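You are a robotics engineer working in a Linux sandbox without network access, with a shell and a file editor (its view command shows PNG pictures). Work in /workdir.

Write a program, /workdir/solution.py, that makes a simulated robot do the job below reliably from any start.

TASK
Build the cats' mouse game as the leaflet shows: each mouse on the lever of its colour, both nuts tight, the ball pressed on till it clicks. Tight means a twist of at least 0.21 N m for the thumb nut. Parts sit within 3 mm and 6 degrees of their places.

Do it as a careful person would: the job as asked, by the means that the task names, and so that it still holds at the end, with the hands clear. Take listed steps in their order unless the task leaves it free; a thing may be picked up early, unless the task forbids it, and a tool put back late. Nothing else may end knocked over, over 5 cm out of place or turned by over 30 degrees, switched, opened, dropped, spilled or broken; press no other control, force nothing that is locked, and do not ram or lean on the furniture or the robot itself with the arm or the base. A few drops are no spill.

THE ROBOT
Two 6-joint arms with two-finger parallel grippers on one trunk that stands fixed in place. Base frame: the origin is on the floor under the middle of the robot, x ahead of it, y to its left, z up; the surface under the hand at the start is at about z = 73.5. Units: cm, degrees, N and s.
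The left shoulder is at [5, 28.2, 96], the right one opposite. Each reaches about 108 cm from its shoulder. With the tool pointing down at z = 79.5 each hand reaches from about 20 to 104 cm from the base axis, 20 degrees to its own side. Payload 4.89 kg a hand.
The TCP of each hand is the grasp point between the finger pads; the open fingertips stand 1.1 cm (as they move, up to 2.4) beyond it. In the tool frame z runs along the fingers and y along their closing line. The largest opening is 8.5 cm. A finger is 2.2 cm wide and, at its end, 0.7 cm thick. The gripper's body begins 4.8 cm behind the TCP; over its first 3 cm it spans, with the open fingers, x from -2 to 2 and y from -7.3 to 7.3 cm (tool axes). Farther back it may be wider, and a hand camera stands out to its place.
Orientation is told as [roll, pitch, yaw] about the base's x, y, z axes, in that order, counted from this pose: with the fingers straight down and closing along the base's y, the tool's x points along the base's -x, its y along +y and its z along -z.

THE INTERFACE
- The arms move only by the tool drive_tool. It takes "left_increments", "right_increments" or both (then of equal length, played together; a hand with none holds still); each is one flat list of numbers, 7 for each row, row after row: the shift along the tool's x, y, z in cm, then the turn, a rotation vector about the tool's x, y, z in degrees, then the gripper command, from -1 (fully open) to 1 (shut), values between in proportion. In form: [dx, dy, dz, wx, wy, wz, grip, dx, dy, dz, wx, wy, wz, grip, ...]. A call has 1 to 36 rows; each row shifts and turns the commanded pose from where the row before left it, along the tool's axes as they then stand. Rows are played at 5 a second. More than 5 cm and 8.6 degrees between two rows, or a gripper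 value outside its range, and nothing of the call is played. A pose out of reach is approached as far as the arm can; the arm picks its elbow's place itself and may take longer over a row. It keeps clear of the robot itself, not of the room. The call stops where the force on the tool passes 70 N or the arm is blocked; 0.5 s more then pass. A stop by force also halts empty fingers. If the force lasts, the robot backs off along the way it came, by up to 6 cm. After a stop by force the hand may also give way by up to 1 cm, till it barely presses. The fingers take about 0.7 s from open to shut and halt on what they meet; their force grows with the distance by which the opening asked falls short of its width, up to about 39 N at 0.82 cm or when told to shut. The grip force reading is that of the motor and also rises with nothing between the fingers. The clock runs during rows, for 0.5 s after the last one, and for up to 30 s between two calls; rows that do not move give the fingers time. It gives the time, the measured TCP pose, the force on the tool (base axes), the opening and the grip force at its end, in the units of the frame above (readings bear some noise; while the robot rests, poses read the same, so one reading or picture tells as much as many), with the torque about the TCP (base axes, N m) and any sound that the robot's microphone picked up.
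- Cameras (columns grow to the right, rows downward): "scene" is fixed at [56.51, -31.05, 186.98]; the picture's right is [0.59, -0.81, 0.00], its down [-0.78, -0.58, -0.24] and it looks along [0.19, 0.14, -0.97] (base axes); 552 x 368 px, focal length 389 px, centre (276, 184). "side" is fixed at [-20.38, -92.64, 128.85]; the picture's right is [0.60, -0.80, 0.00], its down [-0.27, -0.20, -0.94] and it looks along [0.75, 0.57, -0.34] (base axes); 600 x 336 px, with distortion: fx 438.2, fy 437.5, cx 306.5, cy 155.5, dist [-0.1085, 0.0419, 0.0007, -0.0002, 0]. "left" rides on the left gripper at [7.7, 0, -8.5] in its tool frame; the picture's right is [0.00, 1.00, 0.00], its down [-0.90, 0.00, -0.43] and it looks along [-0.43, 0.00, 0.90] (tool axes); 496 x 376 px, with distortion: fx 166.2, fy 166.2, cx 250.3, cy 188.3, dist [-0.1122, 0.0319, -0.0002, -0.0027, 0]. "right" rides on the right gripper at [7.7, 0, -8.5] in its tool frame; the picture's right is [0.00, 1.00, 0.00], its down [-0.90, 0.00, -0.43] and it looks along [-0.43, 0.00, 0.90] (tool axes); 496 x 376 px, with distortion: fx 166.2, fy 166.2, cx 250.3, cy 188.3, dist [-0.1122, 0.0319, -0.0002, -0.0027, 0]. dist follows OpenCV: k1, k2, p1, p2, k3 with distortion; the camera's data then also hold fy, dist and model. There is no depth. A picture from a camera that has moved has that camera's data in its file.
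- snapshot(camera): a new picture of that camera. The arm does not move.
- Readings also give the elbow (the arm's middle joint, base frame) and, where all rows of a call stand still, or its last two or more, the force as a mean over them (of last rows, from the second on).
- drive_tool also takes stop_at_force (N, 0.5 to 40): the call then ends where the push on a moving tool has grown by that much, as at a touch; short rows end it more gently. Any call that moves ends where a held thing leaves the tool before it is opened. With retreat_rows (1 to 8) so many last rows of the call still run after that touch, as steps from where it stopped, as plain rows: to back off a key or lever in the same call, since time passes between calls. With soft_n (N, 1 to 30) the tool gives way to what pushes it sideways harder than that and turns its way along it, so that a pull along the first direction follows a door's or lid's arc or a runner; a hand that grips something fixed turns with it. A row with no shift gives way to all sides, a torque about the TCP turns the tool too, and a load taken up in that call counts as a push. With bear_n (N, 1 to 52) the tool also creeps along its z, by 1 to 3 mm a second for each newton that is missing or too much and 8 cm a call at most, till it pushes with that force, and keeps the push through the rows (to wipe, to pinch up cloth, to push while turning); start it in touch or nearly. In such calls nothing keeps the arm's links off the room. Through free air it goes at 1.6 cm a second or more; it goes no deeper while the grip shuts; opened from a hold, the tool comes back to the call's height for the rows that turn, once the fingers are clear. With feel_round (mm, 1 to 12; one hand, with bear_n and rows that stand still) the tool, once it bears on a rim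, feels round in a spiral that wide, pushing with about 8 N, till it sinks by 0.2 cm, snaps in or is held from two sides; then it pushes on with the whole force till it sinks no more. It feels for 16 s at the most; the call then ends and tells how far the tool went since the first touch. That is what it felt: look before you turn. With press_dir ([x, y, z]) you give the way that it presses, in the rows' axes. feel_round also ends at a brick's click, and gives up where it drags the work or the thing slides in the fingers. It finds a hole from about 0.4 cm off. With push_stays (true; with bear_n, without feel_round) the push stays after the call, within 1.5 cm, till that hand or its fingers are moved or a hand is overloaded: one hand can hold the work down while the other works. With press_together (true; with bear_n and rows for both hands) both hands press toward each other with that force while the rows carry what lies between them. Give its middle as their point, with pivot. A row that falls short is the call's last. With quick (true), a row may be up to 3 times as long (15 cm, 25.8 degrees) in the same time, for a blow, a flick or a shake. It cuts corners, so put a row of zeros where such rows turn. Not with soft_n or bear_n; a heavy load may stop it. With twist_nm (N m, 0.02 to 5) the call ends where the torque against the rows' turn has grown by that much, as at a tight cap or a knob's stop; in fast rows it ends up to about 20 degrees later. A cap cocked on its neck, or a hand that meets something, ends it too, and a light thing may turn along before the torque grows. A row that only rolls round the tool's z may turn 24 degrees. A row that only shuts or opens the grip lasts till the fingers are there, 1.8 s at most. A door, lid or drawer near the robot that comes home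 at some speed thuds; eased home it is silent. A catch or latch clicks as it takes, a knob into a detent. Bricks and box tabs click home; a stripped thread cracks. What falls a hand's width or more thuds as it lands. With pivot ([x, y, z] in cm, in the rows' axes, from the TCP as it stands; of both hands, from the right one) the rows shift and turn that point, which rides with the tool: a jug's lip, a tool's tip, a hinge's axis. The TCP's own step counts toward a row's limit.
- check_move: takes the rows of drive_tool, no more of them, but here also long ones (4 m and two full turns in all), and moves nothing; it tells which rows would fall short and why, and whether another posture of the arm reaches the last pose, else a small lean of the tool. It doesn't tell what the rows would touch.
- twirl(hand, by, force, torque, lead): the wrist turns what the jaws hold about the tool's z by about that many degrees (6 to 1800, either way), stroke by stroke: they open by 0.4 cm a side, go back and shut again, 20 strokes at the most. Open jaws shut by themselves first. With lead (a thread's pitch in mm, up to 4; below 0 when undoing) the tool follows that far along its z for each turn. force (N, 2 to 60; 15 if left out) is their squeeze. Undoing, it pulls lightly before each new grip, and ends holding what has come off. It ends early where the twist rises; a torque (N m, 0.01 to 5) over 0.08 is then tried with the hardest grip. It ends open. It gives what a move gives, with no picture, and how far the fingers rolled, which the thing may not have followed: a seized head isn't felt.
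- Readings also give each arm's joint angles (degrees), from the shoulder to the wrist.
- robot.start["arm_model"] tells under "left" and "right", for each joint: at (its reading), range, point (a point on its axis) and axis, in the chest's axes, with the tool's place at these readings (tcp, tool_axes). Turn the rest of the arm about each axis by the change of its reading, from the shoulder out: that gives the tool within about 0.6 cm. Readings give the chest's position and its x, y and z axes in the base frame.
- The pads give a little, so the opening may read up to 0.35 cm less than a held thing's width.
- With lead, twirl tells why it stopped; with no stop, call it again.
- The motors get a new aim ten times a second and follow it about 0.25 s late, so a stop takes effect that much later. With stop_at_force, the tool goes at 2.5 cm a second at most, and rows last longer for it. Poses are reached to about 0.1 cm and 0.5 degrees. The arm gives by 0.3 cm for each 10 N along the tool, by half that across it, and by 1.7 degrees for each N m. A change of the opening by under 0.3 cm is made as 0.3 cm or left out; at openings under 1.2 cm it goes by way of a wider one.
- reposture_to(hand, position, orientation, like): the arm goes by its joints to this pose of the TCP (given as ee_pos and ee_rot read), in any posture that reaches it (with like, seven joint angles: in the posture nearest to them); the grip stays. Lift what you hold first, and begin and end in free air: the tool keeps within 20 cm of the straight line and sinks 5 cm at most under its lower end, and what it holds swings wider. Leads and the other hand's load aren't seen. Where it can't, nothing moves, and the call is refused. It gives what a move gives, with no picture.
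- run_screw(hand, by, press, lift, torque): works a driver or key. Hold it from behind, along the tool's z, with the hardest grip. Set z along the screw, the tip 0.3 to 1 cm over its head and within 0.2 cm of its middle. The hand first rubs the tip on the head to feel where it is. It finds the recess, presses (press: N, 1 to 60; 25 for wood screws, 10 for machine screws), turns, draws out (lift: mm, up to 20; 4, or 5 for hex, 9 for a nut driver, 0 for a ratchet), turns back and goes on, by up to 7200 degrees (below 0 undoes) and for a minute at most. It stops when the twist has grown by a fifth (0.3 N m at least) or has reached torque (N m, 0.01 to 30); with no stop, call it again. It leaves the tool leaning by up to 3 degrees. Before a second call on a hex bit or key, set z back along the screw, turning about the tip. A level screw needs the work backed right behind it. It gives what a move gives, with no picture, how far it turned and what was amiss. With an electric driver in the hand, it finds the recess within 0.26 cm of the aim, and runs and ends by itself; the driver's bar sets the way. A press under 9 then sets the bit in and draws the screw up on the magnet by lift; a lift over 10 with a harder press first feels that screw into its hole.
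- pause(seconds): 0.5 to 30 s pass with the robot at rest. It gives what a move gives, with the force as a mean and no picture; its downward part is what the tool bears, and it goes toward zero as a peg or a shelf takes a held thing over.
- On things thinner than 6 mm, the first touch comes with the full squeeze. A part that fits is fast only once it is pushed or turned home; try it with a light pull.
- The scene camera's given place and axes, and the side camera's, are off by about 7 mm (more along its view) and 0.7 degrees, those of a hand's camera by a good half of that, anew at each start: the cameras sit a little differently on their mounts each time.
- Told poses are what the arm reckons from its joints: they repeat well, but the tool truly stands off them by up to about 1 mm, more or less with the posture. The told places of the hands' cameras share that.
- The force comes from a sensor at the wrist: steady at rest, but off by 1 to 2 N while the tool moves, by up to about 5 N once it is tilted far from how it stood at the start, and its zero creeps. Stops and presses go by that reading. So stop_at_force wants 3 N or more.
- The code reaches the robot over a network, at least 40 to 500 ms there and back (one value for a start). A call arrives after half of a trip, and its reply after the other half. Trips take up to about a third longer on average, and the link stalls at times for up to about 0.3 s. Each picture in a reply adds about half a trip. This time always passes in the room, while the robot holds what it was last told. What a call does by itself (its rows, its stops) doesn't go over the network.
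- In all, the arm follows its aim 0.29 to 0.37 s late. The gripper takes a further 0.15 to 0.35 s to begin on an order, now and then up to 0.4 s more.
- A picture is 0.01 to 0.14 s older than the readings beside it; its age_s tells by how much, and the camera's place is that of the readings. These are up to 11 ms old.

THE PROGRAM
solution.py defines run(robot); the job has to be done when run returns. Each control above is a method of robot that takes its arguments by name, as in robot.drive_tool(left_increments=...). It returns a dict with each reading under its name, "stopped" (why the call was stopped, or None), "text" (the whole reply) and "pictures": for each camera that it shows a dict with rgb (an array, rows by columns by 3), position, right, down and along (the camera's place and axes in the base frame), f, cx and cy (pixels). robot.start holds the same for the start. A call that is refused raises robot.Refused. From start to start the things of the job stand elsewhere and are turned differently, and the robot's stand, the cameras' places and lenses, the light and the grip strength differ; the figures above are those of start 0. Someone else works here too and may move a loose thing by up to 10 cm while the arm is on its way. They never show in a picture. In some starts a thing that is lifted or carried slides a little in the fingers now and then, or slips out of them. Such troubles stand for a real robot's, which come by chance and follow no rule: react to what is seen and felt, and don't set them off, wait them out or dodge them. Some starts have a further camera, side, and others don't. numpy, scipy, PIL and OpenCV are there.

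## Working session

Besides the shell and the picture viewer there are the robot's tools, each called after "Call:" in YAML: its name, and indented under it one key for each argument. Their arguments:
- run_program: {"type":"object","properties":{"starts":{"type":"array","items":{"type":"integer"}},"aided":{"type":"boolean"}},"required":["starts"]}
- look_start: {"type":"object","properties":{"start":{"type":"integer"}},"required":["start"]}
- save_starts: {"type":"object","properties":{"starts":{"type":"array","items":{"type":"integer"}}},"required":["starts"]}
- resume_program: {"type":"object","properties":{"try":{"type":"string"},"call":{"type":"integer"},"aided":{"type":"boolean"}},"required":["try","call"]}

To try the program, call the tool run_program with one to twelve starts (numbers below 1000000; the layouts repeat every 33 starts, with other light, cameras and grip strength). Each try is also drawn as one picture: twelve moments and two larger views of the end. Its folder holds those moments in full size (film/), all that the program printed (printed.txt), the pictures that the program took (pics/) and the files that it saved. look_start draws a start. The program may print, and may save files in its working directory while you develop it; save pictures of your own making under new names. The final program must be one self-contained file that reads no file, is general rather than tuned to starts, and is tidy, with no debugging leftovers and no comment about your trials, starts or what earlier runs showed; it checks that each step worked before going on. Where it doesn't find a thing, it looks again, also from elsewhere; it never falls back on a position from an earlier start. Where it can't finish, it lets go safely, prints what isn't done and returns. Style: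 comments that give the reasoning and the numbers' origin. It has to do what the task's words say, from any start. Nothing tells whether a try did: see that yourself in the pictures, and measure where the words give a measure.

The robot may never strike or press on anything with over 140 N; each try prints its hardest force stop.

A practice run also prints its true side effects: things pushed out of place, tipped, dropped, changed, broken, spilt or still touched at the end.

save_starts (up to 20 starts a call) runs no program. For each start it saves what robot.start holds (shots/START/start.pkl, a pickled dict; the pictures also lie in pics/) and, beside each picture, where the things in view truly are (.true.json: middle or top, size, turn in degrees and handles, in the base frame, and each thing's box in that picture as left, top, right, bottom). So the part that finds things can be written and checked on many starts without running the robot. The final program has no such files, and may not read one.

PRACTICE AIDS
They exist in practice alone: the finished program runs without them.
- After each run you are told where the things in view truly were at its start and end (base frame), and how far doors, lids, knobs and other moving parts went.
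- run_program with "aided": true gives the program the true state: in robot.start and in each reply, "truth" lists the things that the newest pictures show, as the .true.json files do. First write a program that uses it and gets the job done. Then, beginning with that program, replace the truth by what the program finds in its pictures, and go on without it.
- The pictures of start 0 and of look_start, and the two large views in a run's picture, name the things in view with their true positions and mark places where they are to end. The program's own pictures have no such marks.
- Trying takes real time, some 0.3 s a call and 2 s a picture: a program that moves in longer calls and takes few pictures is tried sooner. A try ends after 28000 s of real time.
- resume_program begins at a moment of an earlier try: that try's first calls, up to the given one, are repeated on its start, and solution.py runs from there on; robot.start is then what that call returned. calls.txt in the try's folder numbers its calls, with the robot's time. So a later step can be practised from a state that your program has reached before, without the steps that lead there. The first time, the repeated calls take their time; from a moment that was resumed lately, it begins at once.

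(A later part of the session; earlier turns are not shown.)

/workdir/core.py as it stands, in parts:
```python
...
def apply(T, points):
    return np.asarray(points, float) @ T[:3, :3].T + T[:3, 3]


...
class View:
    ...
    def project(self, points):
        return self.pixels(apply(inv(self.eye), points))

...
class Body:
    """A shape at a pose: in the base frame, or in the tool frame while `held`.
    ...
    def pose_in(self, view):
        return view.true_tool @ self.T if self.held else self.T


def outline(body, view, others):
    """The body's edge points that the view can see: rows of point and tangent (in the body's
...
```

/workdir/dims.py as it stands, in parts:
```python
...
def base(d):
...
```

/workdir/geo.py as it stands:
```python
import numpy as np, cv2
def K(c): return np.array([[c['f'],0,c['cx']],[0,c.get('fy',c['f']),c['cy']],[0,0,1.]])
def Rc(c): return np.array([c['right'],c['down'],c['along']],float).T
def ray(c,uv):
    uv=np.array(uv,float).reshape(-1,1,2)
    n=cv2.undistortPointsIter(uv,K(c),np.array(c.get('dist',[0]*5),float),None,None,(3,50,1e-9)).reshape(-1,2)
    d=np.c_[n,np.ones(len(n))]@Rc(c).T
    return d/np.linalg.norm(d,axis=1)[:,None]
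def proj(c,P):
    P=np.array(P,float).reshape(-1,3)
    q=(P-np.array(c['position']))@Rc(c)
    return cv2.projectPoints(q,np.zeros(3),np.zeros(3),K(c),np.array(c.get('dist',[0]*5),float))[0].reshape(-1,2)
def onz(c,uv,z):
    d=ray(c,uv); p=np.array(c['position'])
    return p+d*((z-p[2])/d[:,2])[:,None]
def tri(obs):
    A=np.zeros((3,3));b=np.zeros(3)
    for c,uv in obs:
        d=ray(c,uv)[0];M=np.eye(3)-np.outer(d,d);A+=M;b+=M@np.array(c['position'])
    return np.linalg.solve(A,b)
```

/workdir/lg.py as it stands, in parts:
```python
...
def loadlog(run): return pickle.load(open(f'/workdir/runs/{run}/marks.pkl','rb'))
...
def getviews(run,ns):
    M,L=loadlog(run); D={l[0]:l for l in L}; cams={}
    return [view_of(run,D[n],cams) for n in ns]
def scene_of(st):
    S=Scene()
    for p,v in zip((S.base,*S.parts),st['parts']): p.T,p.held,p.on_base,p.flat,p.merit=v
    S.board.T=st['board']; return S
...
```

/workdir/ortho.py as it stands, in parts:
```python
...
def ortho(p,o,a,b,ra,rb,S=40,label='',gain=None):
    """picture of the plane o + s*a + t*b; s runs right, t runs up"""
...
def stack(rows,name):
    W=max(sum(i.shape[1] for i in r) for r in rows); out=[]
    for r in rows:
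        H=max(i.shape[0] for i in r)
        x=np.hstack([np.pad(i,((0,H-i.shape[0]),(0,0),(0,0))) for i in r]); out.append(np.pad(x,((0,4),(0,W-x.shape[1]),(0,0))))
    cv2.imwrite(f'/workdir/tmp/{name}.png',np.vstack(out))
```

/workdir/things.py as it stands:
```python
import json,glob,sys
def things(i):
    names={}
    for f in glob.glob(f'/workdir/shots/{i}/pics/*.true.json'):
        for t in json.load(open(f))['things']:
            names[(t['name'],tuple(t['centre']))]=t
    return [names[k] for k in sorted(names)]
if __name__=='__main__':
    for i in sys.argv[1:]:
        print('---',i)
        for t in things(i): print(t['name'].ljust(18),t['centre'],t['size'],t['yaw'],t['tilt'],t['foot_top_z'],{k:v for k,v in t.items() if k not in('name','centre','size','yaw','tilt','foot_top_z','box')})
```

```bash
cd /workdir; cat runs/040_start91/printed.txt | head -30; cut -c1-240 runs/040_start91/log.txt | head -70; python3 things.py 25
```

```text
Setback: the brown keeper was not gripped as planned.
Setback: the red mouse was not found.
Setback: the red mouse was not found.
Setback: the red mouse was not found.
Setback: the red mouse was not found.
Setback: the red mouse was not found.
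Setback: the red mouse was not found.
Setback: the red mouse was not found.
Setback: the red mouse was not found.
Setback: the red mouse was not found.
Setback: the red mouse was not found.
Setback: the red mouse was not found.
Setback: the red mouse was not found.
Stopped, as there were too many setbacks. Not built in: red mouse, yellow mouse, green mouse, blue mouse, white block, white block, white wall, cheese lid, brass nut, brass nut, beige drum, teal drum, beige drum, teal drum, pink ball
[43] ===== surveyed ('', '') t=69
[43] ===== step ('lever', 'red') t=69
[47] holds white block [74.43 14.73 77.15] [-14.32  17.82   2.76] merit 0.96 lean 0 flat True
[50] take white block left angles [ 0.01 -0.07 -0.24] shift [0.01 0.03 0.02] 0.1deg merit 0.91
[53]    width 5.61 5.6 off [-0.06  0.05 -0.03] [-0.01  0.13  0.14] F [ 0.1 -0.3  0.6] None
[55]    set down [ 0.04 -0.    0.06] True
[62] holds white block [64.   -2.65 76.76] [-24.75   0.44   2.36] merit 0.90 lean 10 flat False
[65] take white block right angles [-3.09 -9.62 16.13] shift [-0.03  0.02  0.01] 0.1deg merit 0.93
[68]    width 2.4 2.4 off [0.02 0.05 0.06] [ 0.39 -0.02 -0.03] F [-0.1 -0.2  0.3] None
[68]    draw in [13.88  1.83  2.66] 1.57 4.74
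[71]    set down [-0.04  0.02  0.05] True
[77] holds cheese lid [72.12 -3.65 74.99] [-16.63  -0.56   0.59] merit 0.93 lean 0 flat True
[80] take cheese lid right angles [-0.04 -5.   89.91] shift [-0.01  0.    0.01] 0.1deg merit 0.92
[83]    width 5.64 5.6 off [ 0.02  0.08 -0.01] [ 0.02 -0.1  -0.21] F [-0.6 -0.2  1.6] None
[85]    set down [-0.2  -0.09  1.08] True
[87]    set down [0.08 0.11 1.03] True
[119] base [88.74 -3.08 74.44] [-0.09 -0.14  0.01] [0.79]
[123] base [88.71 -3.04 74.46] [-0.02 -0.24  0.01] [0.81]
[126] take beech base right angles [-0.03 -0.16  0.02] shift [0.02 0.01 0.01] 0.1deg merit 0.84
[129]    width 2.76 2.75 off [-0.05 -0.02  0.02] [ 0.13 -0.16 -0.02] F [ 0.2  2.1 -0.1] None
[130]    drag beech base None [ 1.4 -0.2 -2.9]
[136] base [77.39 -3.19 74.44] [ 0.11 -0.02 -0.08] [0.8]
[141] holds red lever [91.   28.75 75.71] [13.56 31.96  1.2 ] merit 0.86 lean 0 flat True
[141] plan red lever [91.   28.75 75.71] merit 0.86 lean 0 flat True 0.2
[144] take red lever left angles [ 0.3  -0.17 -0.15] shift [-0.01  0.02  0.02] 0.3deg merit 0.95
[147]    width 2.01 2.0 off [ 0.   -0.06 -0.01] [ 0.2   0.03 -0.05] F [-0.7 -0.9  0.6] None
[149]    line up [ 0.   -0.03 -1.56] [-0.18  0.06 -0.02] held [ 0.01  0.04 -0.09] [ 0.04 -0.04 -0.08] base 0.11 [-0.11  0.16 -0.13] sup [0.73 0.74]
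[151]    line up [-0.   -0.02 -0.01] [-0.18  0.11 -0.05] held [ 0.02  0.04 -0.08] [ 0.03 -0.09 -0.1 ] base 0.13 [-0.13  0.17 -0.13] sup [0.72 0.72]
[153]    lower 4 [0.02 0.05 0.16] F [ 0.3 -0.6  0.3] M [0.1  0.03 0.02] True
[156]    seated [ 0.01 -0.08  0.01] [-0.44 -1.06 -0.17] off 0.19 sup 0.79 0.75 base [77.33 -3.13 74.52] [-0.06  0.17 -0.15]
[156] ===== step ('lever', 'yellow') t=341
[160] holds yellow lever [91.   21.26 75.72] [13.61 24.43  1.27] merit 0.88 lean 0 flat True
[160] plan yellow lever [91.   21.26 75.72] merit 0.88 lean 0 flat True 0.2
[163] take yellow lever left angles [ 0.06 -0.18 -0.06] shift [-0.02  0.01  0.03] 0.2deg merit 0.93
[166]    width 2.01 2.0 off [0.01 0.   0.11] [0.15 0.32 0.36] F [-0.2 -0.5  1.5] None
[168]    line up [ 0.    0.09 -1.53] [-0.02  0.31  0.23] held [ 0.06  0.03 -0.03] [-0.08 -0.04  0.19] base 0.13 [ 0.01  0.08 -0.13] sup [0.75 0.71]
[170]    line up [-0.   -0.04  0.04] [ 0.25 -0.06 -0.29] held [ 0.06  0.03 -0.04] [-0.12  0.    0.17] base 0.13 [ 0.01  0.07 -0.13] sup [0.75 0.71]
[172]    lower 4 [ 0.1  -0.07  0.06] F [-0.3 -1.   1.1] M [0.12 0.   0.  ] True
[175]    seated [ 0.03 -0.01 -0.01] [ 0.08 -0.85  0.04] off 0.14 sup 0.82 0.76 base [77.32 -3.14 74.54] [ 0.02  0.06 -0.16]
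[175] ===== step ('lever', 'green') t=373
[180] holds green lever [ 91.04 -27.38  75.67] [ 13.79 -24.2    1.16] merit 0.86 lean 0 flat True
[180] plan green lever [ 91.04 -27.38  75.67] merit 0.86 lean 0 flat True 0.0
[183] take green lever right angles [ 0.25 -0.07 -0.16] shift [-0.01  0.03  0.01] 0.2deg merit 0.92
[186]    width 2.01 2.0 off [ 0.1   0.   -0.03] [-0.15  0.03 -0.14] F [-0.2  0.2 -0.2] None
[188]    line up [ 0.06 -0.09 -1.49] [-0.37  0.25 -0.07] held [ 0.04  0.04 -0.05] [-0.13 -0.03 -0.19] base 0.11 [-0.09  0.11 -0.2 ] sup [0.72 0.66]
[190]    line up [-0.02  0.03 -0.03] [-0.13  0.01 -0.06] held [ 0.04  0.04 -0.05] [-0.21 -0.13 -0.18] base 0.11 [-0.12  0.1  -0.2 ] sup [0.72 0.66]
[192]    lower 4 [ 0.07  0.06 -0.04] F [-0.1  0.1 -0.1] M [ 0.01 -0.07  0.02] True
[195]    seated [ 0.02 -0.05 -0.02] [-0.05 -1.15 -0.23] off 0.19 sup 0.80 0.75 base [77.36 -3.11 74.5 ] [-0.11  0.16 -0.19]
[195] ===== step ('lever', 'blue') t=413
[199] holds blue lever [ 91.04 -34.88  75.71] [ 13.78 -31.72   1.18] merit 0.90 lean 0 flat True
[199] plan blue lever [ 91.04 -34.88  75.71] merit 0.90 lean 0 flat True 0.0
[202] take blue lever right angles [ 0.16 -0.04 -0.04] shift [-0.02  0.02  0.02] 0.1deg merit 0.93
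[205]    width 2.01 2.0 off [ 0.02 -0.06  0.06] [ 0.14 -0.05  0.34] F [-0.2  0.2  0. ] None
[207]    line up [ 0.16 -0.05 -1.59] [-0.05  0.04  0.13] held [ 0.03  0.04 -0.05] [-0.   -0.1   0.08] base 0.12 [-0.06  0.13 -0.18] sup [0.71 0.68]
[209]    line up [-0.03  0.02  0.04] [-0.19  0.01 -0.39] held [ 0.03  0.04 -0.04] [-0.14 -0.11  0.08] base 0.12 [-0.06  0.11 -0.18] sup [0.72 0.68]
[211]    lower 4 [-0.07 -0.03  0.08] F [ 0.  -0.2 -0.3] M [ 0.05 -0.06  0.01] True
[214]    seated [-0.01 -0.05 -0.01] [ 0.21 -0.92 -0.14] off 0.15 sup 0.81 0.73 base [77.38 -3.14 74.51] [-0.09  0.13 -0.19]
[214] ===== step ('keeper', 'brown') t=448
[219] holds brown keeper [88.05 36.48 75.  ] [10.53 39.65  0.57] merit 0.83 lean 0 flat True
[219] plan brown keeper [88.05 36.48 75.  ] merit 0.83 lean 0 flat True 1.4
[222] take brown keeper left angles [ 0.08 -0.31 -0.08] shift [-0.03  0.02 -0.  ] 0.2deg merit 0.96
[225]    width 0.0 2.4 off [-0.08 -0.01  0.33] [-0.08 -0.01 -0.02] F [-0.5 -0.8  5.6] None
[227] SETBACK the brown keeper was not gripped as planned
[232] base [77.4  -3.16 74.48] [ 0.26  0.12 -0.13] [0.8]
[232] ===== step ('keeper', 'brown') t=494
[237] holds brown keeper [88.   37.05 74.98] [10.52 40.24  0.34] merit 0.80 lean 0 flat True
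[237] plan brown keeper [88.   37.05 74.98] merit 0.80 lean 0 flat True 2.4
[240] take brown keeper left angles [ 0.02 -0.03 -0.38] shift [ 0.01  0.01 -0.  ] 0.1deg merit 0.97
[243]    width 2.4 2.4 off [ 0.05 -0.04 -0.04] [ 0.28 -0.23  0.18] F [ 0.3 -0.5  2.8] None
[245]    line up [-0.04 -0.06 -1.29] [-0.29  0.03 -0.03] held [ 0.01  0.05 -0.05] [ 0.01 -0.17 -0.06] base 0.15 [ 0.16  0.19 -0.21] sup [0.8  0.81]
--- 25
back wall          [89.2, -44.7, 77.1] [25.0, 1.6, 5.5] 19.0 0 [74.4, 79.9] {}
beech base         [88.7, -3.0, 83.8] [36.0, 20.0, 18.8] -90.0 0 [74.4, 93.2] {}
beige sisal drum   [71.2, 30.5, 76.4] [5.2, 5.2, 4.0] -105.0 0 [74.4, 78.4] {}
blue lever         [91.0, -34.8, 75.7] [4.2, 16.6, 2.7] -90.0 0 [74.4, 77.1] {}
blue mouse         [64.2, 41.2, 75.7] [2.7, 2.7, 4.5] 90.0 0 [73.5, 78.0] {}
cheese lid         [72.1, -3.6, 75.0] [25.6, 5.6, 1.2] -90.0 0 [74.4, 75.6] {}
green lever        [91.0, -27.3, 75.7] [4.2, 16.6, 2.7] -90.0 0 [74.4, 77.1] {}
green mouse        [72.7, -34.6, 76.6] [2.7, 2.7, 4.5] 152.0 0 [74.4, 78.9] {}
keeper bar         [88.0, 36.5, 75.0] [25.0, 2.4, 1.2] 0.0 0 [74.4, 75.6] {}
red lever          [91.0, 28.8, 75.7] [4.2, 16.6, 2.7] -90.0 0 [74.4, 77.1] {}
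red mouse          [63.5, -11.7, 75.7] [2.7, 2.7, 4.5] 35.0 0 [73.5, 78.0] {}
side block         [63.9, -2.6, 76.7] [2.4, 5.6, 5.5] -74.0 10 [73.5, 80.0] {}
side block         [74.4, 14.8, 77.1] [2.4, 5.6, 5.5] 0.0 0 [74.4, 79.9] {}
teal sisal drum    [65.1, -27.7, 76.1] [5.2, 5.2, 4.0] 6.0 15 [73.4, 78.8] {}
yellow lever       [91.0, 21.3, 75.7] [4.2, 16.6, 2.7] -90.0 0 [74.4, 77.1] {}
yellow mouse       [78.8, 46.1, 74.8] [2.7, 2.7, 4.5] -9.0 92 [73.0, 76.5] {}
```

```bash
cd /workdir; python3 lg.py 040_start91 72 92 60; python3 - <<'E'
from lg import *
M,L=loadlog('040_start91')
S=scene_of(M[43])
for p in S.parts: print(p.name, None if p.T is None else (p.centre, round(p.lean), round(p.merit,2)))
E
ls runs/040_start91/film
```

```text
72 drive r 2 [0. 0. 0. 0. 0. 0.] {} t171.3 [ 75.78 -56.94  78.36] [ 0.1  0.  -0.2] w 3.96 F [0.3 0.  0.3]  
73 drive r 4 [ 0.    0.01 -5.   -0.   -0.   -0.  ] {} t172.9 [ 75.8  -56.98  83.38] [ 0.1  0.  -0.2] w 3.96 F [ 0.  -0.4 -0.6]  
74 drive r 19 [ 8.23 53.28 -1.42  0.1   0.   -0.2 ] {} t178.3 [67.52 -3.64 84.93] [-0.1  0.1  0.3] w 8.52 F [ 0.1  0.  -0.3]  
75 snap right
76 drive r 16 [  -0.48   -6.45    0.11    0.     -0.2  -119.7 ] {} t182.7 [74.31 -7.47 84.81] [  0.2   0.1 119.7] w 8.52 F [-0.3  0.1  0.2]  
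77 snap right
78 drive r 7 [-3.93  0.87  3.36  1.32 -5.01 30.  ] {} t186.6 [72.15 -3.79 81.55] [ 0.  -4.9 89.6] w 7.23 F [-0.3 -0.3  0.5]  
79 drive r 2 [0. 0. 0. 0. 0. 0.] {} t187.7 [72.15 -3.8  81.56] [ 0.  -4.9 89.7] w 7.23 F [-0.1 -0.2  0.4]  
80 snap right
81 drive r 1 [0.04 0.01 0.49 0.04 0.02 0.06] {} t189.0 [72.16 -3.83 81.16] [ 0.  -4.9 89.7] w 7.23 F [-0.3 -0.2  0.7]  
82 drive r 9 [ 0.39  0.    4.48 -0.    0.   -0.  ] {'stop_at_force': 4} t191.5 [72.19 -3.77 76.57] [ 0.  -4.9 89.7] w 7.23 F [0.  0.  0.6]  
83 drive r 2 [0. 0. 0. 0. 0. 0.] {} t193.9 [72.19 -3.77 76.6 ] [ 0.  -4.9 89.7] w 5.64 F [-0.6 -0.2  1.6]  
84 drive r 27 [ 20.43 -40.67  -5.86   6.49   0.02  74.62] {} t200.5 [ 97.57 -55.04  80.65] [-0.1 -4.7 15. ] w 5.61 F [ 0.1 -0.2  0.8]  
85 drive r 12 [0.49 0.   5.58 0.   0.   0.  ] {'stop_at_force': 4} t203.2 [ 97.48 -55.08  76.76] [ 0.  -4.8 15.1] w 5.61 F [-0.7  0.3  2.4] stopped in row 11 (right hand): the force on the tool change 
86 drive r 27 [-18.73  41.85  -3.2   -6.41  -0.22 -74.59] {} t209.9 [72.45 -3.66 81.72] [ 0.1 -5.1 89.7] w 5.61 F [-0.1 -0.3 -0.7]  
87 drive r 12 [ 0.62  0.32  5.7   0.08  0.08 -0.26] {'stop_at_force': 4} t212.7 [72.2  -3.66 77.62] [ 0.1 -5.1 89.7] w 5.61 F [ 0.1 -0.2 -0.2] stopped in row 11 (right hand): the force on the tool change 
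88 drive r 2 [0. 0. 0. 0. 0. 0.] {} t214.2 [72.2  -3.66 77.62] [ 0.1 -5.1 89.7] w 7.2 F [-0.1 -0.1  0.2]  
89 drive r 4 [-0.44  0.01 -4.98 -0.   -0.   -0.  ] {} t215.8 [72.15 -3.69 82.72] [ 0.  -5.1 89.7] w 7.2 F [-0.1  0.2 -0.5]  
90 drive r 23 [ 42.1  -10.03 -25.49   4.09   5.02  89.59] {} t221.2 [ 48.01 -46.17 105.94] [ 0.2 -0.4  0.2] w 7.2 F [-0.1  0.  -0.1]  
91 drive l 9 [-19.19  -7.04  10.77  -0.34 -11.6   -0.37] {} t224.2 [68.04 38.94 97.  ] [ -0.1 -11.8   0.1] w 8.52 F [-2.  -0.7  0.2]  
92 snap left
cheese lid (array([72.09, -3.65, 74.98]), 0, np.float64(0.94))
brown keeper (array([88.02, 36.48, 74.99]), 0, np.float64(0.82))
white wall (array([ 89.15, -44.82,  77.13]), 0, np.float64(0.93))
red lever (array([90.94, 28.73, 75.69]), 0, np.float64(0.8))
yellow lever (array([91.01, 21.25, 75.7 ]), 0, np.float64(0.83))
green lever (array([ 90.98, -27.45,  75.65]), 0, np.float64(0.81))
blue lever (array([ 90.97, -34.96,  75.67]), 0, np.float64(0.81))
teal drum (array([87.12, 43.31, 76.13]), 16, np.float64(0.97))
teal drum (array([ 65.1 , -27.67,  76.06]), 15, np.float64(0.95))
beige drum (array([ 64.52, -35.97,  75.97]), 11, np.float64(0.92))
beige drum (array([71.23, 30.48, 76.4 ]), 0, np.float64(0.91))
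white block (array([63.92, -2.62, 76.72]), 10, np.float64(0.97))
white block (array([74.4 , 14.81, 77.13]), 0, np.float64(0.94))
pink ball (array([ 77.32, -26.21,  76.23]), 75, np.float64(0.89))
brass nut (array([64.33, 26.42, 74.24]), 0, np.float64(0.93))
brass nut (array([ 65.6 , -44.88,  74.58]), 41, np.float64(0.89))
red mouse (array([ 63.56, -11.78,  75.73]), 0, np.float64(0.79))
yellow mouse (array([78.73, 46.07, 74.81]), 92, np.float64(0.89))
green mouse (array([ 72.69, -34.63,  76.64]), 0, np.float64(0.83))
blue mouse (array([64.12, 41.25, 75.75]), 0, np.float64(0.84))
00_0s.png
01_46s.png
02_108s.png
03_144s.png
04_210s.png
05_294s.png
06_410s.png
07_576s.png
08_795s.png
09_931s.png
10_1099s.png
11_1281s.png
```

```bash
cd /workdir; python3 lg.py 040_start96 612 636 60; cat tmp/w2.py | head -30; cat ortho.py | head -30
```

```text
612 drive r 16 [  -2.03   -3.14    3.04    0.01    0.01 -120.  ] {} t1784.8 [ 86.68 -31.09  83.08] [0.  0.1 0.1] w 5.63 F [ 1.1  1.1 -0.5]  
613 drive r 2 [0. 0. 0. 0. 0. 0.] {} t1786.3 [ 86.73 -31.09  83.05] [0.  0.  0.1] w 5.63 F [ 0.9  1.  -0.4]  
614 snap right
615 drive r 1 [-0.01  0.03  0.51  0.03  0.04 -0.  ] {} t1788.1 [ 86.74 -31.09  82.54] [0.  0.  0.1] w 5.63 F [ 1.1  0.5 -0.6]  
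616 drive r 9 [-0.   0.   4.5  0.   0.   0. ] {'stop_at_force': 4} t1790.9 [ 86.75 -31.07  78.02] [0.  0.1 0.1] w 5.63 F [ 0.7  0.6 -0.1]  
617 drive r 2 [0. 0. 0. 0. 0. 0.] {} t1792.9 [ 86.75 -31.07  78.05] [0.  0.  0.1] w 3.55 F [0.7 0.5 1. ]  
618 drive r 17 [ 14.33   4.74 -21.31   0.51  -0.91  70.58] {} t1798.0 [ 74.72 -16.85  99.24] [ -0.2  -0.8 -70.3] w 3.55 F [ 1.2  0.5 -1. ]  
619 snap right
620 drive r 10 [  0.     0.02  -0.    -1.09  -0.02 -69.99] {} t1801.6 [ 74.73 -16.82  99.25] [ 0.  -0.8 -0.7] w 3.55 F [ 1.   0.8 -0.7]  
621 snap right
622 drive r 2 [ 0.04  0.07  1.53  0.65  1.26 -0.18] {} t1803.9 [ 74.7  -16.72  97.7 ] [-0.7  0.3 -0.4] w 3.55 F [ 1.1  0.7 -0.7]  
623 snap right
624 drive r 1 [-0.01 -0.05 -0.01  0.02  0.35  0.2 ] {} t1806.2 [ 74.69 -16.83  97.74] [-0.6  0.7 -0.4] w 3.55 F [ 1.2  0.3 -0.4]  
625 drive r 12 [-0.04  0.01  1.7   0.    0.   -0.  ] {} t1809.7 [ 74.66 -16.84  96.32] [-0.6  0.8 -0.4] w 3.55 F [ 0.9  0.9 -0.4] stopped in row 12 (right hand): the held thing left the tool 
626 snap right
627 drive r 2 [0. 0. 0. 0. 0. 0.] {} t1812.1 [ 74.67 -16.84  96.37] [-0.6  0.7 -0.4] w 5.63 F [0.9 0.6 0. ]  
628 drive r 4 [ 0.07 -0.05 -5.   -0.    0.   -0.  ] {} t1813.9 [ 74.69 -16.83 101.37] [-0.6  0.7 -0.4] w 5.63 F [ 1.2  0.8 -0.6]  
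629 drive r 2 [0. 0. 0. 0. 0. 0.] {} t1816.1 [ 74.7  -16.83 101.37] [-0.6  0.7 -0.4] w 0.0 F [ 1.1  1.2 -0.8]  
630 drive r 1 [-0.07  0.06  0.35 -0.6  -0.8   0.  ] {} t1817.4 [ 74.67 -16.74 101.06] [-0.2  0.2 -0.4] w 0.0 F [ 1.   0.7 -0.5]  
631 drive r 11 [0.  0.  2.5 0.  0.  0. ] {'stop_at_force': 4} t1820.6 [ 74.72 -16.72  98.55] [-0.2  0.1 -0.4] w 0.0 F [0.9 0.6 0.1]  
632 drive r 4 [ 0.   0.  -3.9  0.   0.   0. ] {} t1822.4 [ 74.68 -16.76 102.45] [-0.2  0.1 -0.4] w 0.0 F [ 0.5  0.6 -0.9]  
633 drive r 2 [0. 0. 0. 0. 0. 0.] {} t1824.7 [ 74.68 -16.76 102.44] [ 0.1  0.1 -0.4] w 8.51 F [ 1.1  0.6 -0.8]  
634 drive r 12 [11.08 15.99 13.39  0.    0.   89.6 ] {} t1828.3 [77.13  4.66 89.02] [ -0.1   0.  -90.1] w 8.51 F [ 0.6  0.6 -0.4]  
635 snap right
636 drive r 13 [  6.56 -14.78   2.48 -33.58 -44.94 -81.06] {} t1832.7 [60.14 -0.89 82.8 ] [  0.  -45.3   0.2] w 8.51 F [ 1.   2.  -1.5]  
import sys,glob,os; sys.path.insert(0,'/workdir')
from lg import *
def crops(run,a,b,name):
    M,L=loadlog(run); ns=[l[0] for l in L if l[1]=='snapshot' and a<=l[0]<=b]; out=[]
    for v in getviews(run,ns):
        t=[t for t in v.truth if t['name']==name]
        if not t: continue
        c=np.array(t[0]['centre']); px=v.project(c); s=166/np.linalg.norm(c-v.eye[:3,3])*3.2
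        M_=np.array([[2*s/250,0,px[0]-s],[0,2*s/250,px[1]-s]])
        im=cv2.warpAffine(v.rgb,M_,(250,250),flags=cv2.INTER_CUBIC|cv2.WARP_INVERSE_MAP)
        cv2.putText(im,f"{v.n} {t[0]['yaw']}",(3,14),0,0.5,(0,0,0),1); out.append(im); print(v.n,t[0]['yaw'],t[0]['tilt'],end=' | ')
    print()
    out=out[-6:]; out+= [np.zeros_like(out[0])]*(6-len(out))
    return np.hstack(out)
im=np.vstack([crops('038_start67',241,261,'yellow mouse'),crops('038_start67',200,227,'red mouse'),crops('038_start67',261,285,'green mouse')])
cv2.imwrite('tmp/w2.png',im[:,:,::-1])
import numpy as np,cv2,pickle
from geo import *
def ortho(p,o,a,b,ra,rb,S=40,label='',gain=None):
    """picture of the plane o + s*a + t*b; s runs right, t runs up"""
    s,t=np.meshgrid(np.arange(ra[0],ra[1],1/S),np.arange(rb[1],rb[0],-1/S))
    G=np.array(o)+s[...,None]*np.array(a)+t[...,None]*np.array(b)
    uv=proj(p,G).reshape(*s.shape,2).astype(np.float32)
    im=cv2.remap(p['rgb'],uv[...,0],uv[...,1],cv2.INTER_CUBIC).astype(float)
    lo,hi=np.percentile(im[im.sum(2)>0],[1,99.7]) if im.any() else (0,1)
    im=np.ascontiguousarray(np.clip((im-lo)/(hi-lo)*235+15,0,255).astype(np.uint8)[:,:,::-1])
    ov=im.copy()
    for k in range(int(np.ceil(ra[0])),int(ra[1])+1):
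        x=int(round((k-ra[0])*S)); cv2.line(ov,(x,0),(x,im.shape[0]),(255,255,0),1)
    for k in range(int(np.ceil(rb[0])),int(rb[1])+1):
        y=int(round((rb[1]-k)*S)); cv2.line(ov,(0,y),(im.shape[1],y),(255,255,0),1)
    im=cv2.addWeighted(im,.75,ov,.25,0)
    for k in range(int(np.ceil(ra[0])),int(ra[1])+1): cv2.putText(im,str(k),(int((k-ra[0])*S)+2,im.shape[0]-4),0,.4,(0,0,255),1)
    for k in range(int(np.ceil(rb[0])),int(rb[1])+1): cv2.putText(im,str(k),(2,int((rb[1]-k)*S)-2),0,.4,(0,0,255),1)
    cv2.putText(im,label,(30,18),0,.6,(0,255,255),2)
    return im
def stack(rows,name):
    W=max(sum(i.shape[1] for i in r) for r in rows); out=[]
    for r in rows:
        H=max(i.shape[0] for i in r)
        x=np.hstack([np.pad(i,((0,H-i.shape[0]),(0,0),(0,0))) for i in r]); out.append(np.pad(x,((0,4),(0,W-x.shape[1]),(0,0))))
    cv2.imwrite(f'/workdir/tmp/{name}.png',np.vstack(out))
```

```bash
cd /workdir; python3 - <<'E'
from lg import *
import ortho
M,L=loadlog('040_start96')
for l in L:
    if l[0] in (625,): print(l[3].get('text'))
    if l[0] in range(617,637): print(l[0], l[3].get('heard'), l[3].get('right_gripper_force'), l[3].get('right_width'))
ims=[cv2.resize(cv2.imread(f'runs/040_start96/views/{n}.png')[60:376,90:410],None,fx=1.5,fy=1.5,interpolation=cv2.INTER_CUBIC) for n in (614,619,621,623,626,635)]
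ortho.stack([ims[:3],ims[3:]],'a')
E
```

```text
617 None 1.5 3.55
618 None 1.6 3.55
619 None None None
620 None 1.4 3.55
621 None None None
622 None 1.5 3.55
623 None None None
624 None 1.6 3.55
time: 1809.7
left_ee_pos: [48.17, 46.08, 105.87]
left_ee_rot: [-0.2, 0.0, -0.3]
left_ft_force: [0.3, 0.8, 0.6]
left_moment: [-0.11, 0.07, -0.03]
left_width: 6.85
left_gripper_force: 0.2
left_joint angles: [-24.1, -11.2, 0.0, 112.4, 101.1, 89.8, -24.3]
left_elbow: [-1.23, 38.0, 137.7]
right_ee_pos: [74.66, -16.84, 96.32]
right_ee_rot: [-0.6, 0.8, -0.4]
right_ft_force: [0.9, 0.9, -0.4]
right_moment: [-0.14, 0.11, 0.03]
right_width: 3.55
right_gripper_force: 1.9
right_joint angles: [9.7, 35.1, 0.0, 69.9, 104.1, 90.4, 10.1]
right_elbow: [29.9, -37.2, 130.79]
right joints allow a turn about the tool's z of: [160.0, -180.0]
chest position: [0.01, 0.01, 95.99]
chest axes: [[1.0, 0.0, 0.0], [0.0, 1.0, 0.0], [0.0, 0.0, 1.0]]
stopped in row 12 (right hand): the held thing left the tool; the commanded pose is now the measured one
625 None 1.9 3.55
626 None None None
627 thud, thud, thud, thud 0.1 5.63
628 None 0.0 5.63
629 None 29.0 0.0
630 None 28.9 0.0
631 None 29.0 0.0
632 None 29.0 0.0
633 None 0.1 8.51
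634 None 0.0 8.51
635 None None None
636 None 0.1 8.51
```

View /workdir/tmp/a.png

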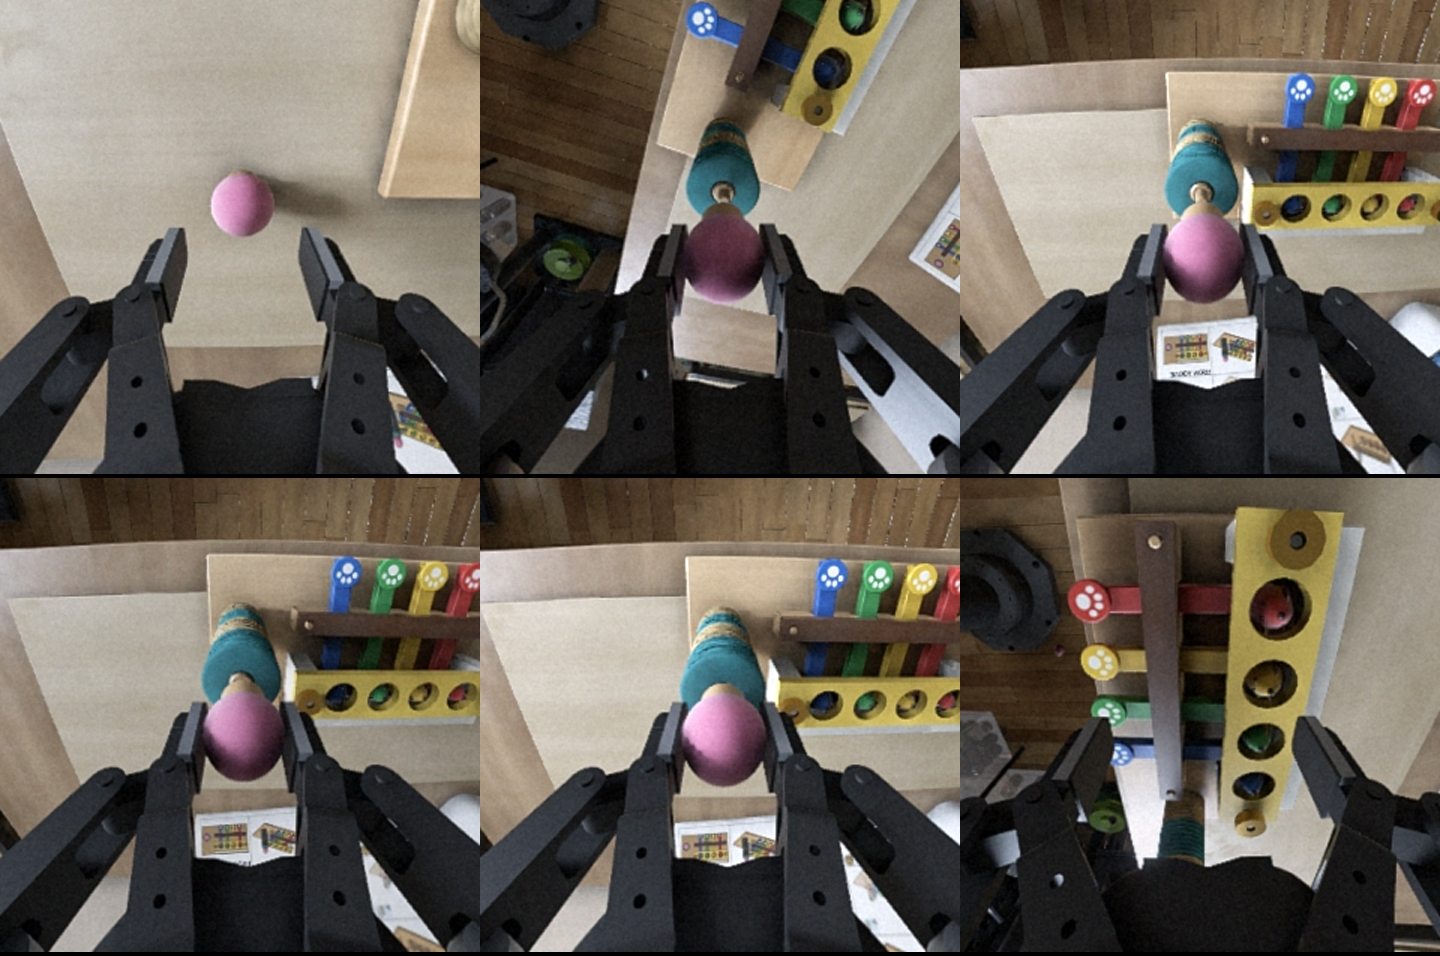

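```bash
cd /workdir; python3 - <<'E'
from lg import *
import ortho
vs=getviews('040_start96',[619,621,623,626])
ims=[]
for v in vs:
    S=scene_of(v.state); b=[p for p in S.parts if p.sort=='ball'][0]
    x0,y0,s=205,160,6
    im=cv2.resize(v.rgb[y0:y0+110,x0:x0+90,::-1],None,fx=s,fy=s,interpolation=cv2.INTER_CUBIC)
    im2=im.copy()
    body=Body(b.shape,b.T,held=True)
    rows=outline(body,v,[]); px=v.project(apply(body.pose_in(v),rows[:,:3]))
    for p in px: cv2.circle(im2,tuple(((p-(x0,y0)+0.5)*s).astype(int)),1,(0,255,0),-1)
    rows=outline(S.base,v,[]); px=v.project(apply(S.base.T,rows[:,:3]))
    for p in px: cv2.circle(im2,tuple(((p-(x0,y0)+0.5)*s).astype(int)),1,(0,0,255),-1)
    ims.append((im,im2))
ortho.stack([[a for a,b in ims[1:]],[b for a,b in ims[1:]]],'a')
E
grep -h "slip on\|width 3.[0-9]* 4.0" runs/03[3-9]*/log.txt runs/040*/log.txt | cut -c1-120
```

```text
[53]    width 3.75 4.0 off [ 0.07 -0.06  0.04] [-0.16  0.35  0.13] F [-0.6 -1.   1.1] None
[728]    width 3.75 4.0 off [ 0.04 -0.1   0.04] [0.19 0.28 0.08] F [0.4 0.  1.7] None
[737]    slip on 0.0 0.0 [ 0.01 -0.06  0.29] [-0.1  0.8  0.8]
[54]    width 3.76 4.0 off [-0.06  0.08  0.04] [ 0.08 -0.14 -0.2 ] F [-0.7 -0.9  1.4] None
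[583]    width 3.76 4.0 off [ 0.09 -0.05  0.07] [ 0.13 -0.06 -0.13] F [-0.4 -0.5  0.8] None
[592]    slip on 0.0 0.0 [-0.07 -0.    0.25] [-0.1  0.4  0.6]
[54]    width 3.76 4.0 off [-0.    0.09  0.01] [ 0.21 -0.25 -0.21] F [ 0.3  0.1 -0.3] None
[576]    width 3.76 4.0 off [ 0.04 -0.    0.01] [-0.06  0.02  0.11] F [-1.4 -0.1 -0.5] None
[590]    width 3.76 4.0 off [-0.01  0.02 -0.05] [ 0.01  0.02 -0.08] F [ 1.4  0.3 -0.4] None
[599]    slip on 0.0 0.0 [-0.03  0.09  0.21] [ 1.6  0.1 -0.2]
[567]    width 3.76 4.0 off [ 0.02 -0.03  0.07] [-0.25  0.12 -0.15] F [ 0.6  0.  -1. ] None
[581]    width 3.64 4.0 off [ 0.09 -0.01  0.08] [ 0.1   0.01 -0.07] F [-0.3 -0.1  0.7] None
[590]    slip on 0.04878779029709056 4.851278152522014 [-0.01 -0.13  0.24] [-0.4 -0.5 -1.5]
[558]    width 3.56 4.0 off [-0.   -0.01 -0.02] [-0.19 -0.06  0.19] F [-0.9 -0.2  2.4] None
[572]    width 3.75 4.0 off [ 0.03  0.01 -0.01] [-0.23 -0.01 -0.13] F [-1.3 -0.7  0.6] None
[581]    slip on 0.0 0.0 [ 0.02 -0.05  0.24] [-1.2 -0.1  0.1]
[58]    width 3.8 4.0 off [ 0.   -0.04  0.06] [-0.08  0.14 -0.02] F [ 0.3 -0.3  0.6] None
[636]    width 3.76 4.0 off [-0.    0.06 -0.  ] [-0.1  -0.41 -0.14] F [-2.3  0.2  5.7] None
[651]    width 3.76 4.0 off [-0.03  0.02 -0.05] [-0.25 -0.33 -0.21] F [0.4 0.5 1.3] None
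[660]    slip on 0.0 0.0 [-0.06 -0.08  0.26] [0.6 0.8 1.6]
[54]    width 3.76 4.0 off [ 0.03 -0.11  0.09] [ 0.02  0.17 -0.26] F [-0.7  0.7  1.1] None
[630]    width 3.76 4.0 off [-0.05 -0.08  0.07] [ 0.18 -0.41  0.14] F [ 0.5 -1.1  0.2] None
[639]    slip on 0.0 0.0 [ 0.02 -0.03  0.31] [ 0.7 -0.6  0. ]
[711]    width 3.76 4.0 off [0.11 0.   0.05] [ 0.    0.08 -0.03] F [ 0.  -0.2  1. ] None
[725]    width 3.76 4.0 off [-0.13  0.02  0.03] [-0.22  0.01  0.26] F [-1.6  1.   0.4] None
[739]    width 3.76 4.0 off [ 0.02  0.   -0.02] [ 0.06  0.02 -0.33] F [0.  0.1 0.9] None
[748]    slip on 0.0 0.0 [0.05 0.04 0.18] [0.2 0.1 0.7]
[613]    width 3.56 4.0 off [-0.02  0.05  0.16] [ 0.25  0.1  -0.31] F [-2.7  1.1  0.1] None
[628]    width 3.76 4.0 off [-0.04  0.04  0.01] [-0.02  0.11  0.38] F [-0.9  0.1  0.5] None
[637]    slip on 0.0 0.0 [-0.    0.    0.23] [-0.9  0.3  0.2]
[633]    width 3.76 4.0 off [-0.01 -0.   -0.  ] [ 0.1  -0.13 -0.28] F [ 1.7 -0.1  0.1] None
[648]    width 3.76 4.0 off [ 0.03 -0.07  0.05] [-0.29 -0.17  0.17] F [0.2 0.4 0.3] None
[657]    slip on 0.0 0.0 [-0.03 -0.    0.23] [0.5 0.4 0.5]
[617]    width 3.75 4.0 off [-0.04  0.06 -0.04] [-0.13 -0.17  0.06] F [ 0.2 -0.8  0.7] None
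[643]    width 3.75 4.0 off [-0.06 -0.   -0.14] [0.   0.02 0.04] F [-0.9  0.4  1.3] None
[652]    slip on 0.0 0.0 [-0.03 -0.05  0.3 ] [-0.8 -0.4  0.6]
[684]    width 3.76 4.0 off [-0.02  0.08 -0.  ] [-0.1   0.11 -0.  ] F [1.  1.1 2.3] None
[699]    width 3.76 4.0 off [-0.11 -0.01  0.  ] [ 0.14  0.14 -0.25] F [0.  0.9 0.9] None
[708]    slip on 0.0 0.0 [-0.13 -0.01  0.21] [0.3 0.1 0.4]
[612]    width 3.76 4.0 off [-0.    0.   -0.05] [-0.25  0.09  0.03] F [-0.6 -0.6  1.2] None
[627]    width 3.76 4.0 off [-0.01 -0.04  0.06] [-0.05  0.02 -0.25] F [-0.2  0.9 -0.4] None
[636]    slip on 0.0 0.0 [0.06 0.06 0.27] [-0.4  0.6  0.1]
[54]    width 3.77 4.0 off [-0.01 -0.03 -0.01] [0.07 0.11 0.05] F [ 0.9 -0.6 -0.4] None
[696]    width 3.71 4.0 off [-0.07  0.08  0.03] [ 0.03 -0.19  0.19] F [ 1.9  0.8 -0.5] None
[719]    width 3.71 4.0 off [0.05 0.08 0.02] [-0.15 -0.06  0.21] F [ 0.3 -0.4  0.4] None
[728]    slip on 0.0 0.0 [-0.    0.03  0.12] [0.6 0.1 0. ]
[572]    width 3.69 4.0 off [-0.    0.    0.02] [-0.09  0.05  0.46] F [ 0.5 -1.9 -1.4] None
[587]    width 3.77 4.0 off [0.03 0.07 0.02] [ 0.05 -0.06 -0.2 ] F [ 1.  -0.9 -0.9] None
[596]    slip on 0.0 0.0 [ 0.06 -0.07  0.19] [ 1.  -1.3 -1.3]
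[54]    width 3.76 4.0 off [ 0.02  0.06 -0.01] [0.06 0.16 0.16] F [1.  0.6 0.7] None
[743]    width 3.76 4.0 off [-0.01  0.03  0.03] [-0.08  0.05  0.04] F [ 0.6 -0.8  0.2] None
[753]    slip on 0.0 0.0 [-0.07 -0.01  0.28] [ 0.7 -0.7  0.2]
[54]    width 3.56 4.0 off [ 0.09 -0.01  0.04] [ 0.09  0.   -0.08] F [-3.7  1.  -0.4] None
[722]    width 3.77 4.0 off [-0.05 -0.02  0.01] [ 0.25 -0.12 -0.18] F [-0.5  0.  -0.1] None
[732]    slip on 0.0 0.0 [-0.1  -0.03  0.17] [ 0.6  0.2 -0.4]
[54]    width 3.78 4.0 off [-0.04  0.07  0.02] [ 0.11 -0.32  0.08] F [ 0.6 -1.4  2.9] None
[673]    width 3.68 4.0 off [0.11 0.04 0.02] [-0.15  0.08 -0.08] F [-1.   1.   0.4] None
[683]    slip on 0.0 0.0 [-0.04 -0.01  0.25] [-0.1 -0.3 -0.7]
[593]    width 3.76 4.0 off [-0.    0.1   0.05] [-0.    0.2  -0.42] F [0.1 0.3 1.7] None
[608]    width 3.76 4.0 off [-0.01 -0.05 -0.06] [ 0.14 -0.1   0.19] F [0.2 1.  1. ] None
[617]    slip on 0.0 0.0 [ 0.05 -0.08  0.24] [0.  0.5 0.3]
[793]    width 3.77 4.0 off [-0.01 -0.06  0.06] [ 0.13  0.14 -0.19] F [-0.2  0.2  0.1] None
[808]    width 3.64 4.0 off [0.05 0.05 0.08] [-0.23 -0.12  0.1 ] F [ 0.  -0.4  0.5] None
[817]    slip on 0.0 0.0 [0.09 0.   0.3 ] [-0.1 -0.2 -0.2]
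[54]    width 3.75 4.0 off [ 0.03  0.02 -0.07] [-0.33  0.12 -0.06] F [-0.5  0.5 -0.2] None
[605]    width 3.75 4.0 off [-0.03  0.02 -0.09] [-0.15 -0.03 -0.03] F [ 0.5  1.5 -0.8] None
[614]    slip on 0.0 0.0 [0.01 0.01 0.12] [ 0.   0.5 -0.4]
[662]    width 3.77 4.0 off [0.03 0.02 0.08] [-0.52  0.14  0.26] F [ 0.3 -1.2 -0.5] None
[677]    width 3.77 4.0 off [-0.05 -0.03  0.03] [-0.1  -0.05  0.17] F [0.2 0.5 0. ] None
[686]    slip on 0.0 0.0 [ 0.01 -0.05  0.28] [0.  0.3 0. ]
[689]    width 3.64 4.0 off [-0.08 -0.02  0.07] [ 0.07 -0.28  0.48] F [-0.5  1.3  1.4] None
[703]    width 3.6 4.0 off [ 0.04 -0.05  0.05] [ 0.19  0.16 -0.15] F [-0.1  0.6  0.6] None
[712]    slip on 0.0 0.0 [ 0.04 -0.01  0.28] [-0.1  0.4  0. ]
[69]    width 3.73 4.0 off [-0.03 -0.06 -0.02] [-0.27 -0.12 -0.12] F [-0.6  1.2  1.9] None
[613]    width 3.73 4.0 off [ 0.   -0.05  0.03] [-0.14  0.2   0.1 ] F [-0.2 -0.6  1.9] None
[623]    slip on 0.0 0.0 [-0.04  0.04  0.14] [ 0.  -0.2  1.4]
[602]    width 3.76 4.0 off [0.02 0.06 0.09] [-0.27  0.07 -0.27] F [ 1.1  1.3 -0.2] None
[617]    width 3.55 4.0 off [ 0.03 -0.    0.06] [0.03 0.05 0.1 ] F [0.7 0.5 1. ] None
[626]    slip on 0.0 0.0 [-0.08 -0.01  0.55] [ 0.9  0.9 -0.4]
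[70]    width 3.75 4.0 off [-0.04 -0.09 -0.  ] [-0.44 -0.13 -0.29] F [ 2.5 -0.3  0.4] None
[646]    width 3.75 4.0 off [0.02 0.02 0.06] [-0.02  0.26 -0.07] F [0.2 0.3 0.9] None
[656]    slip on 0.0 0.0 [0.04 0.04 0.22] [0.3 0.1 1.4]
[54]    width 3.81 4.0 off [0.11 0.07 0.02] [-0.11 -0.05 -0.02] F [-0.2 -0.3  0.7] None
[557]    width 3.73 4.0 off [ 0.05 -0.07  0.02] [-0.12  0.19  0.17] F [ 0.6 -0.5  0.4] None
[566]    slip on 0.0 0.0 [-0.03  0.    0.29] [ 1.1 -0.2  0.4]
```

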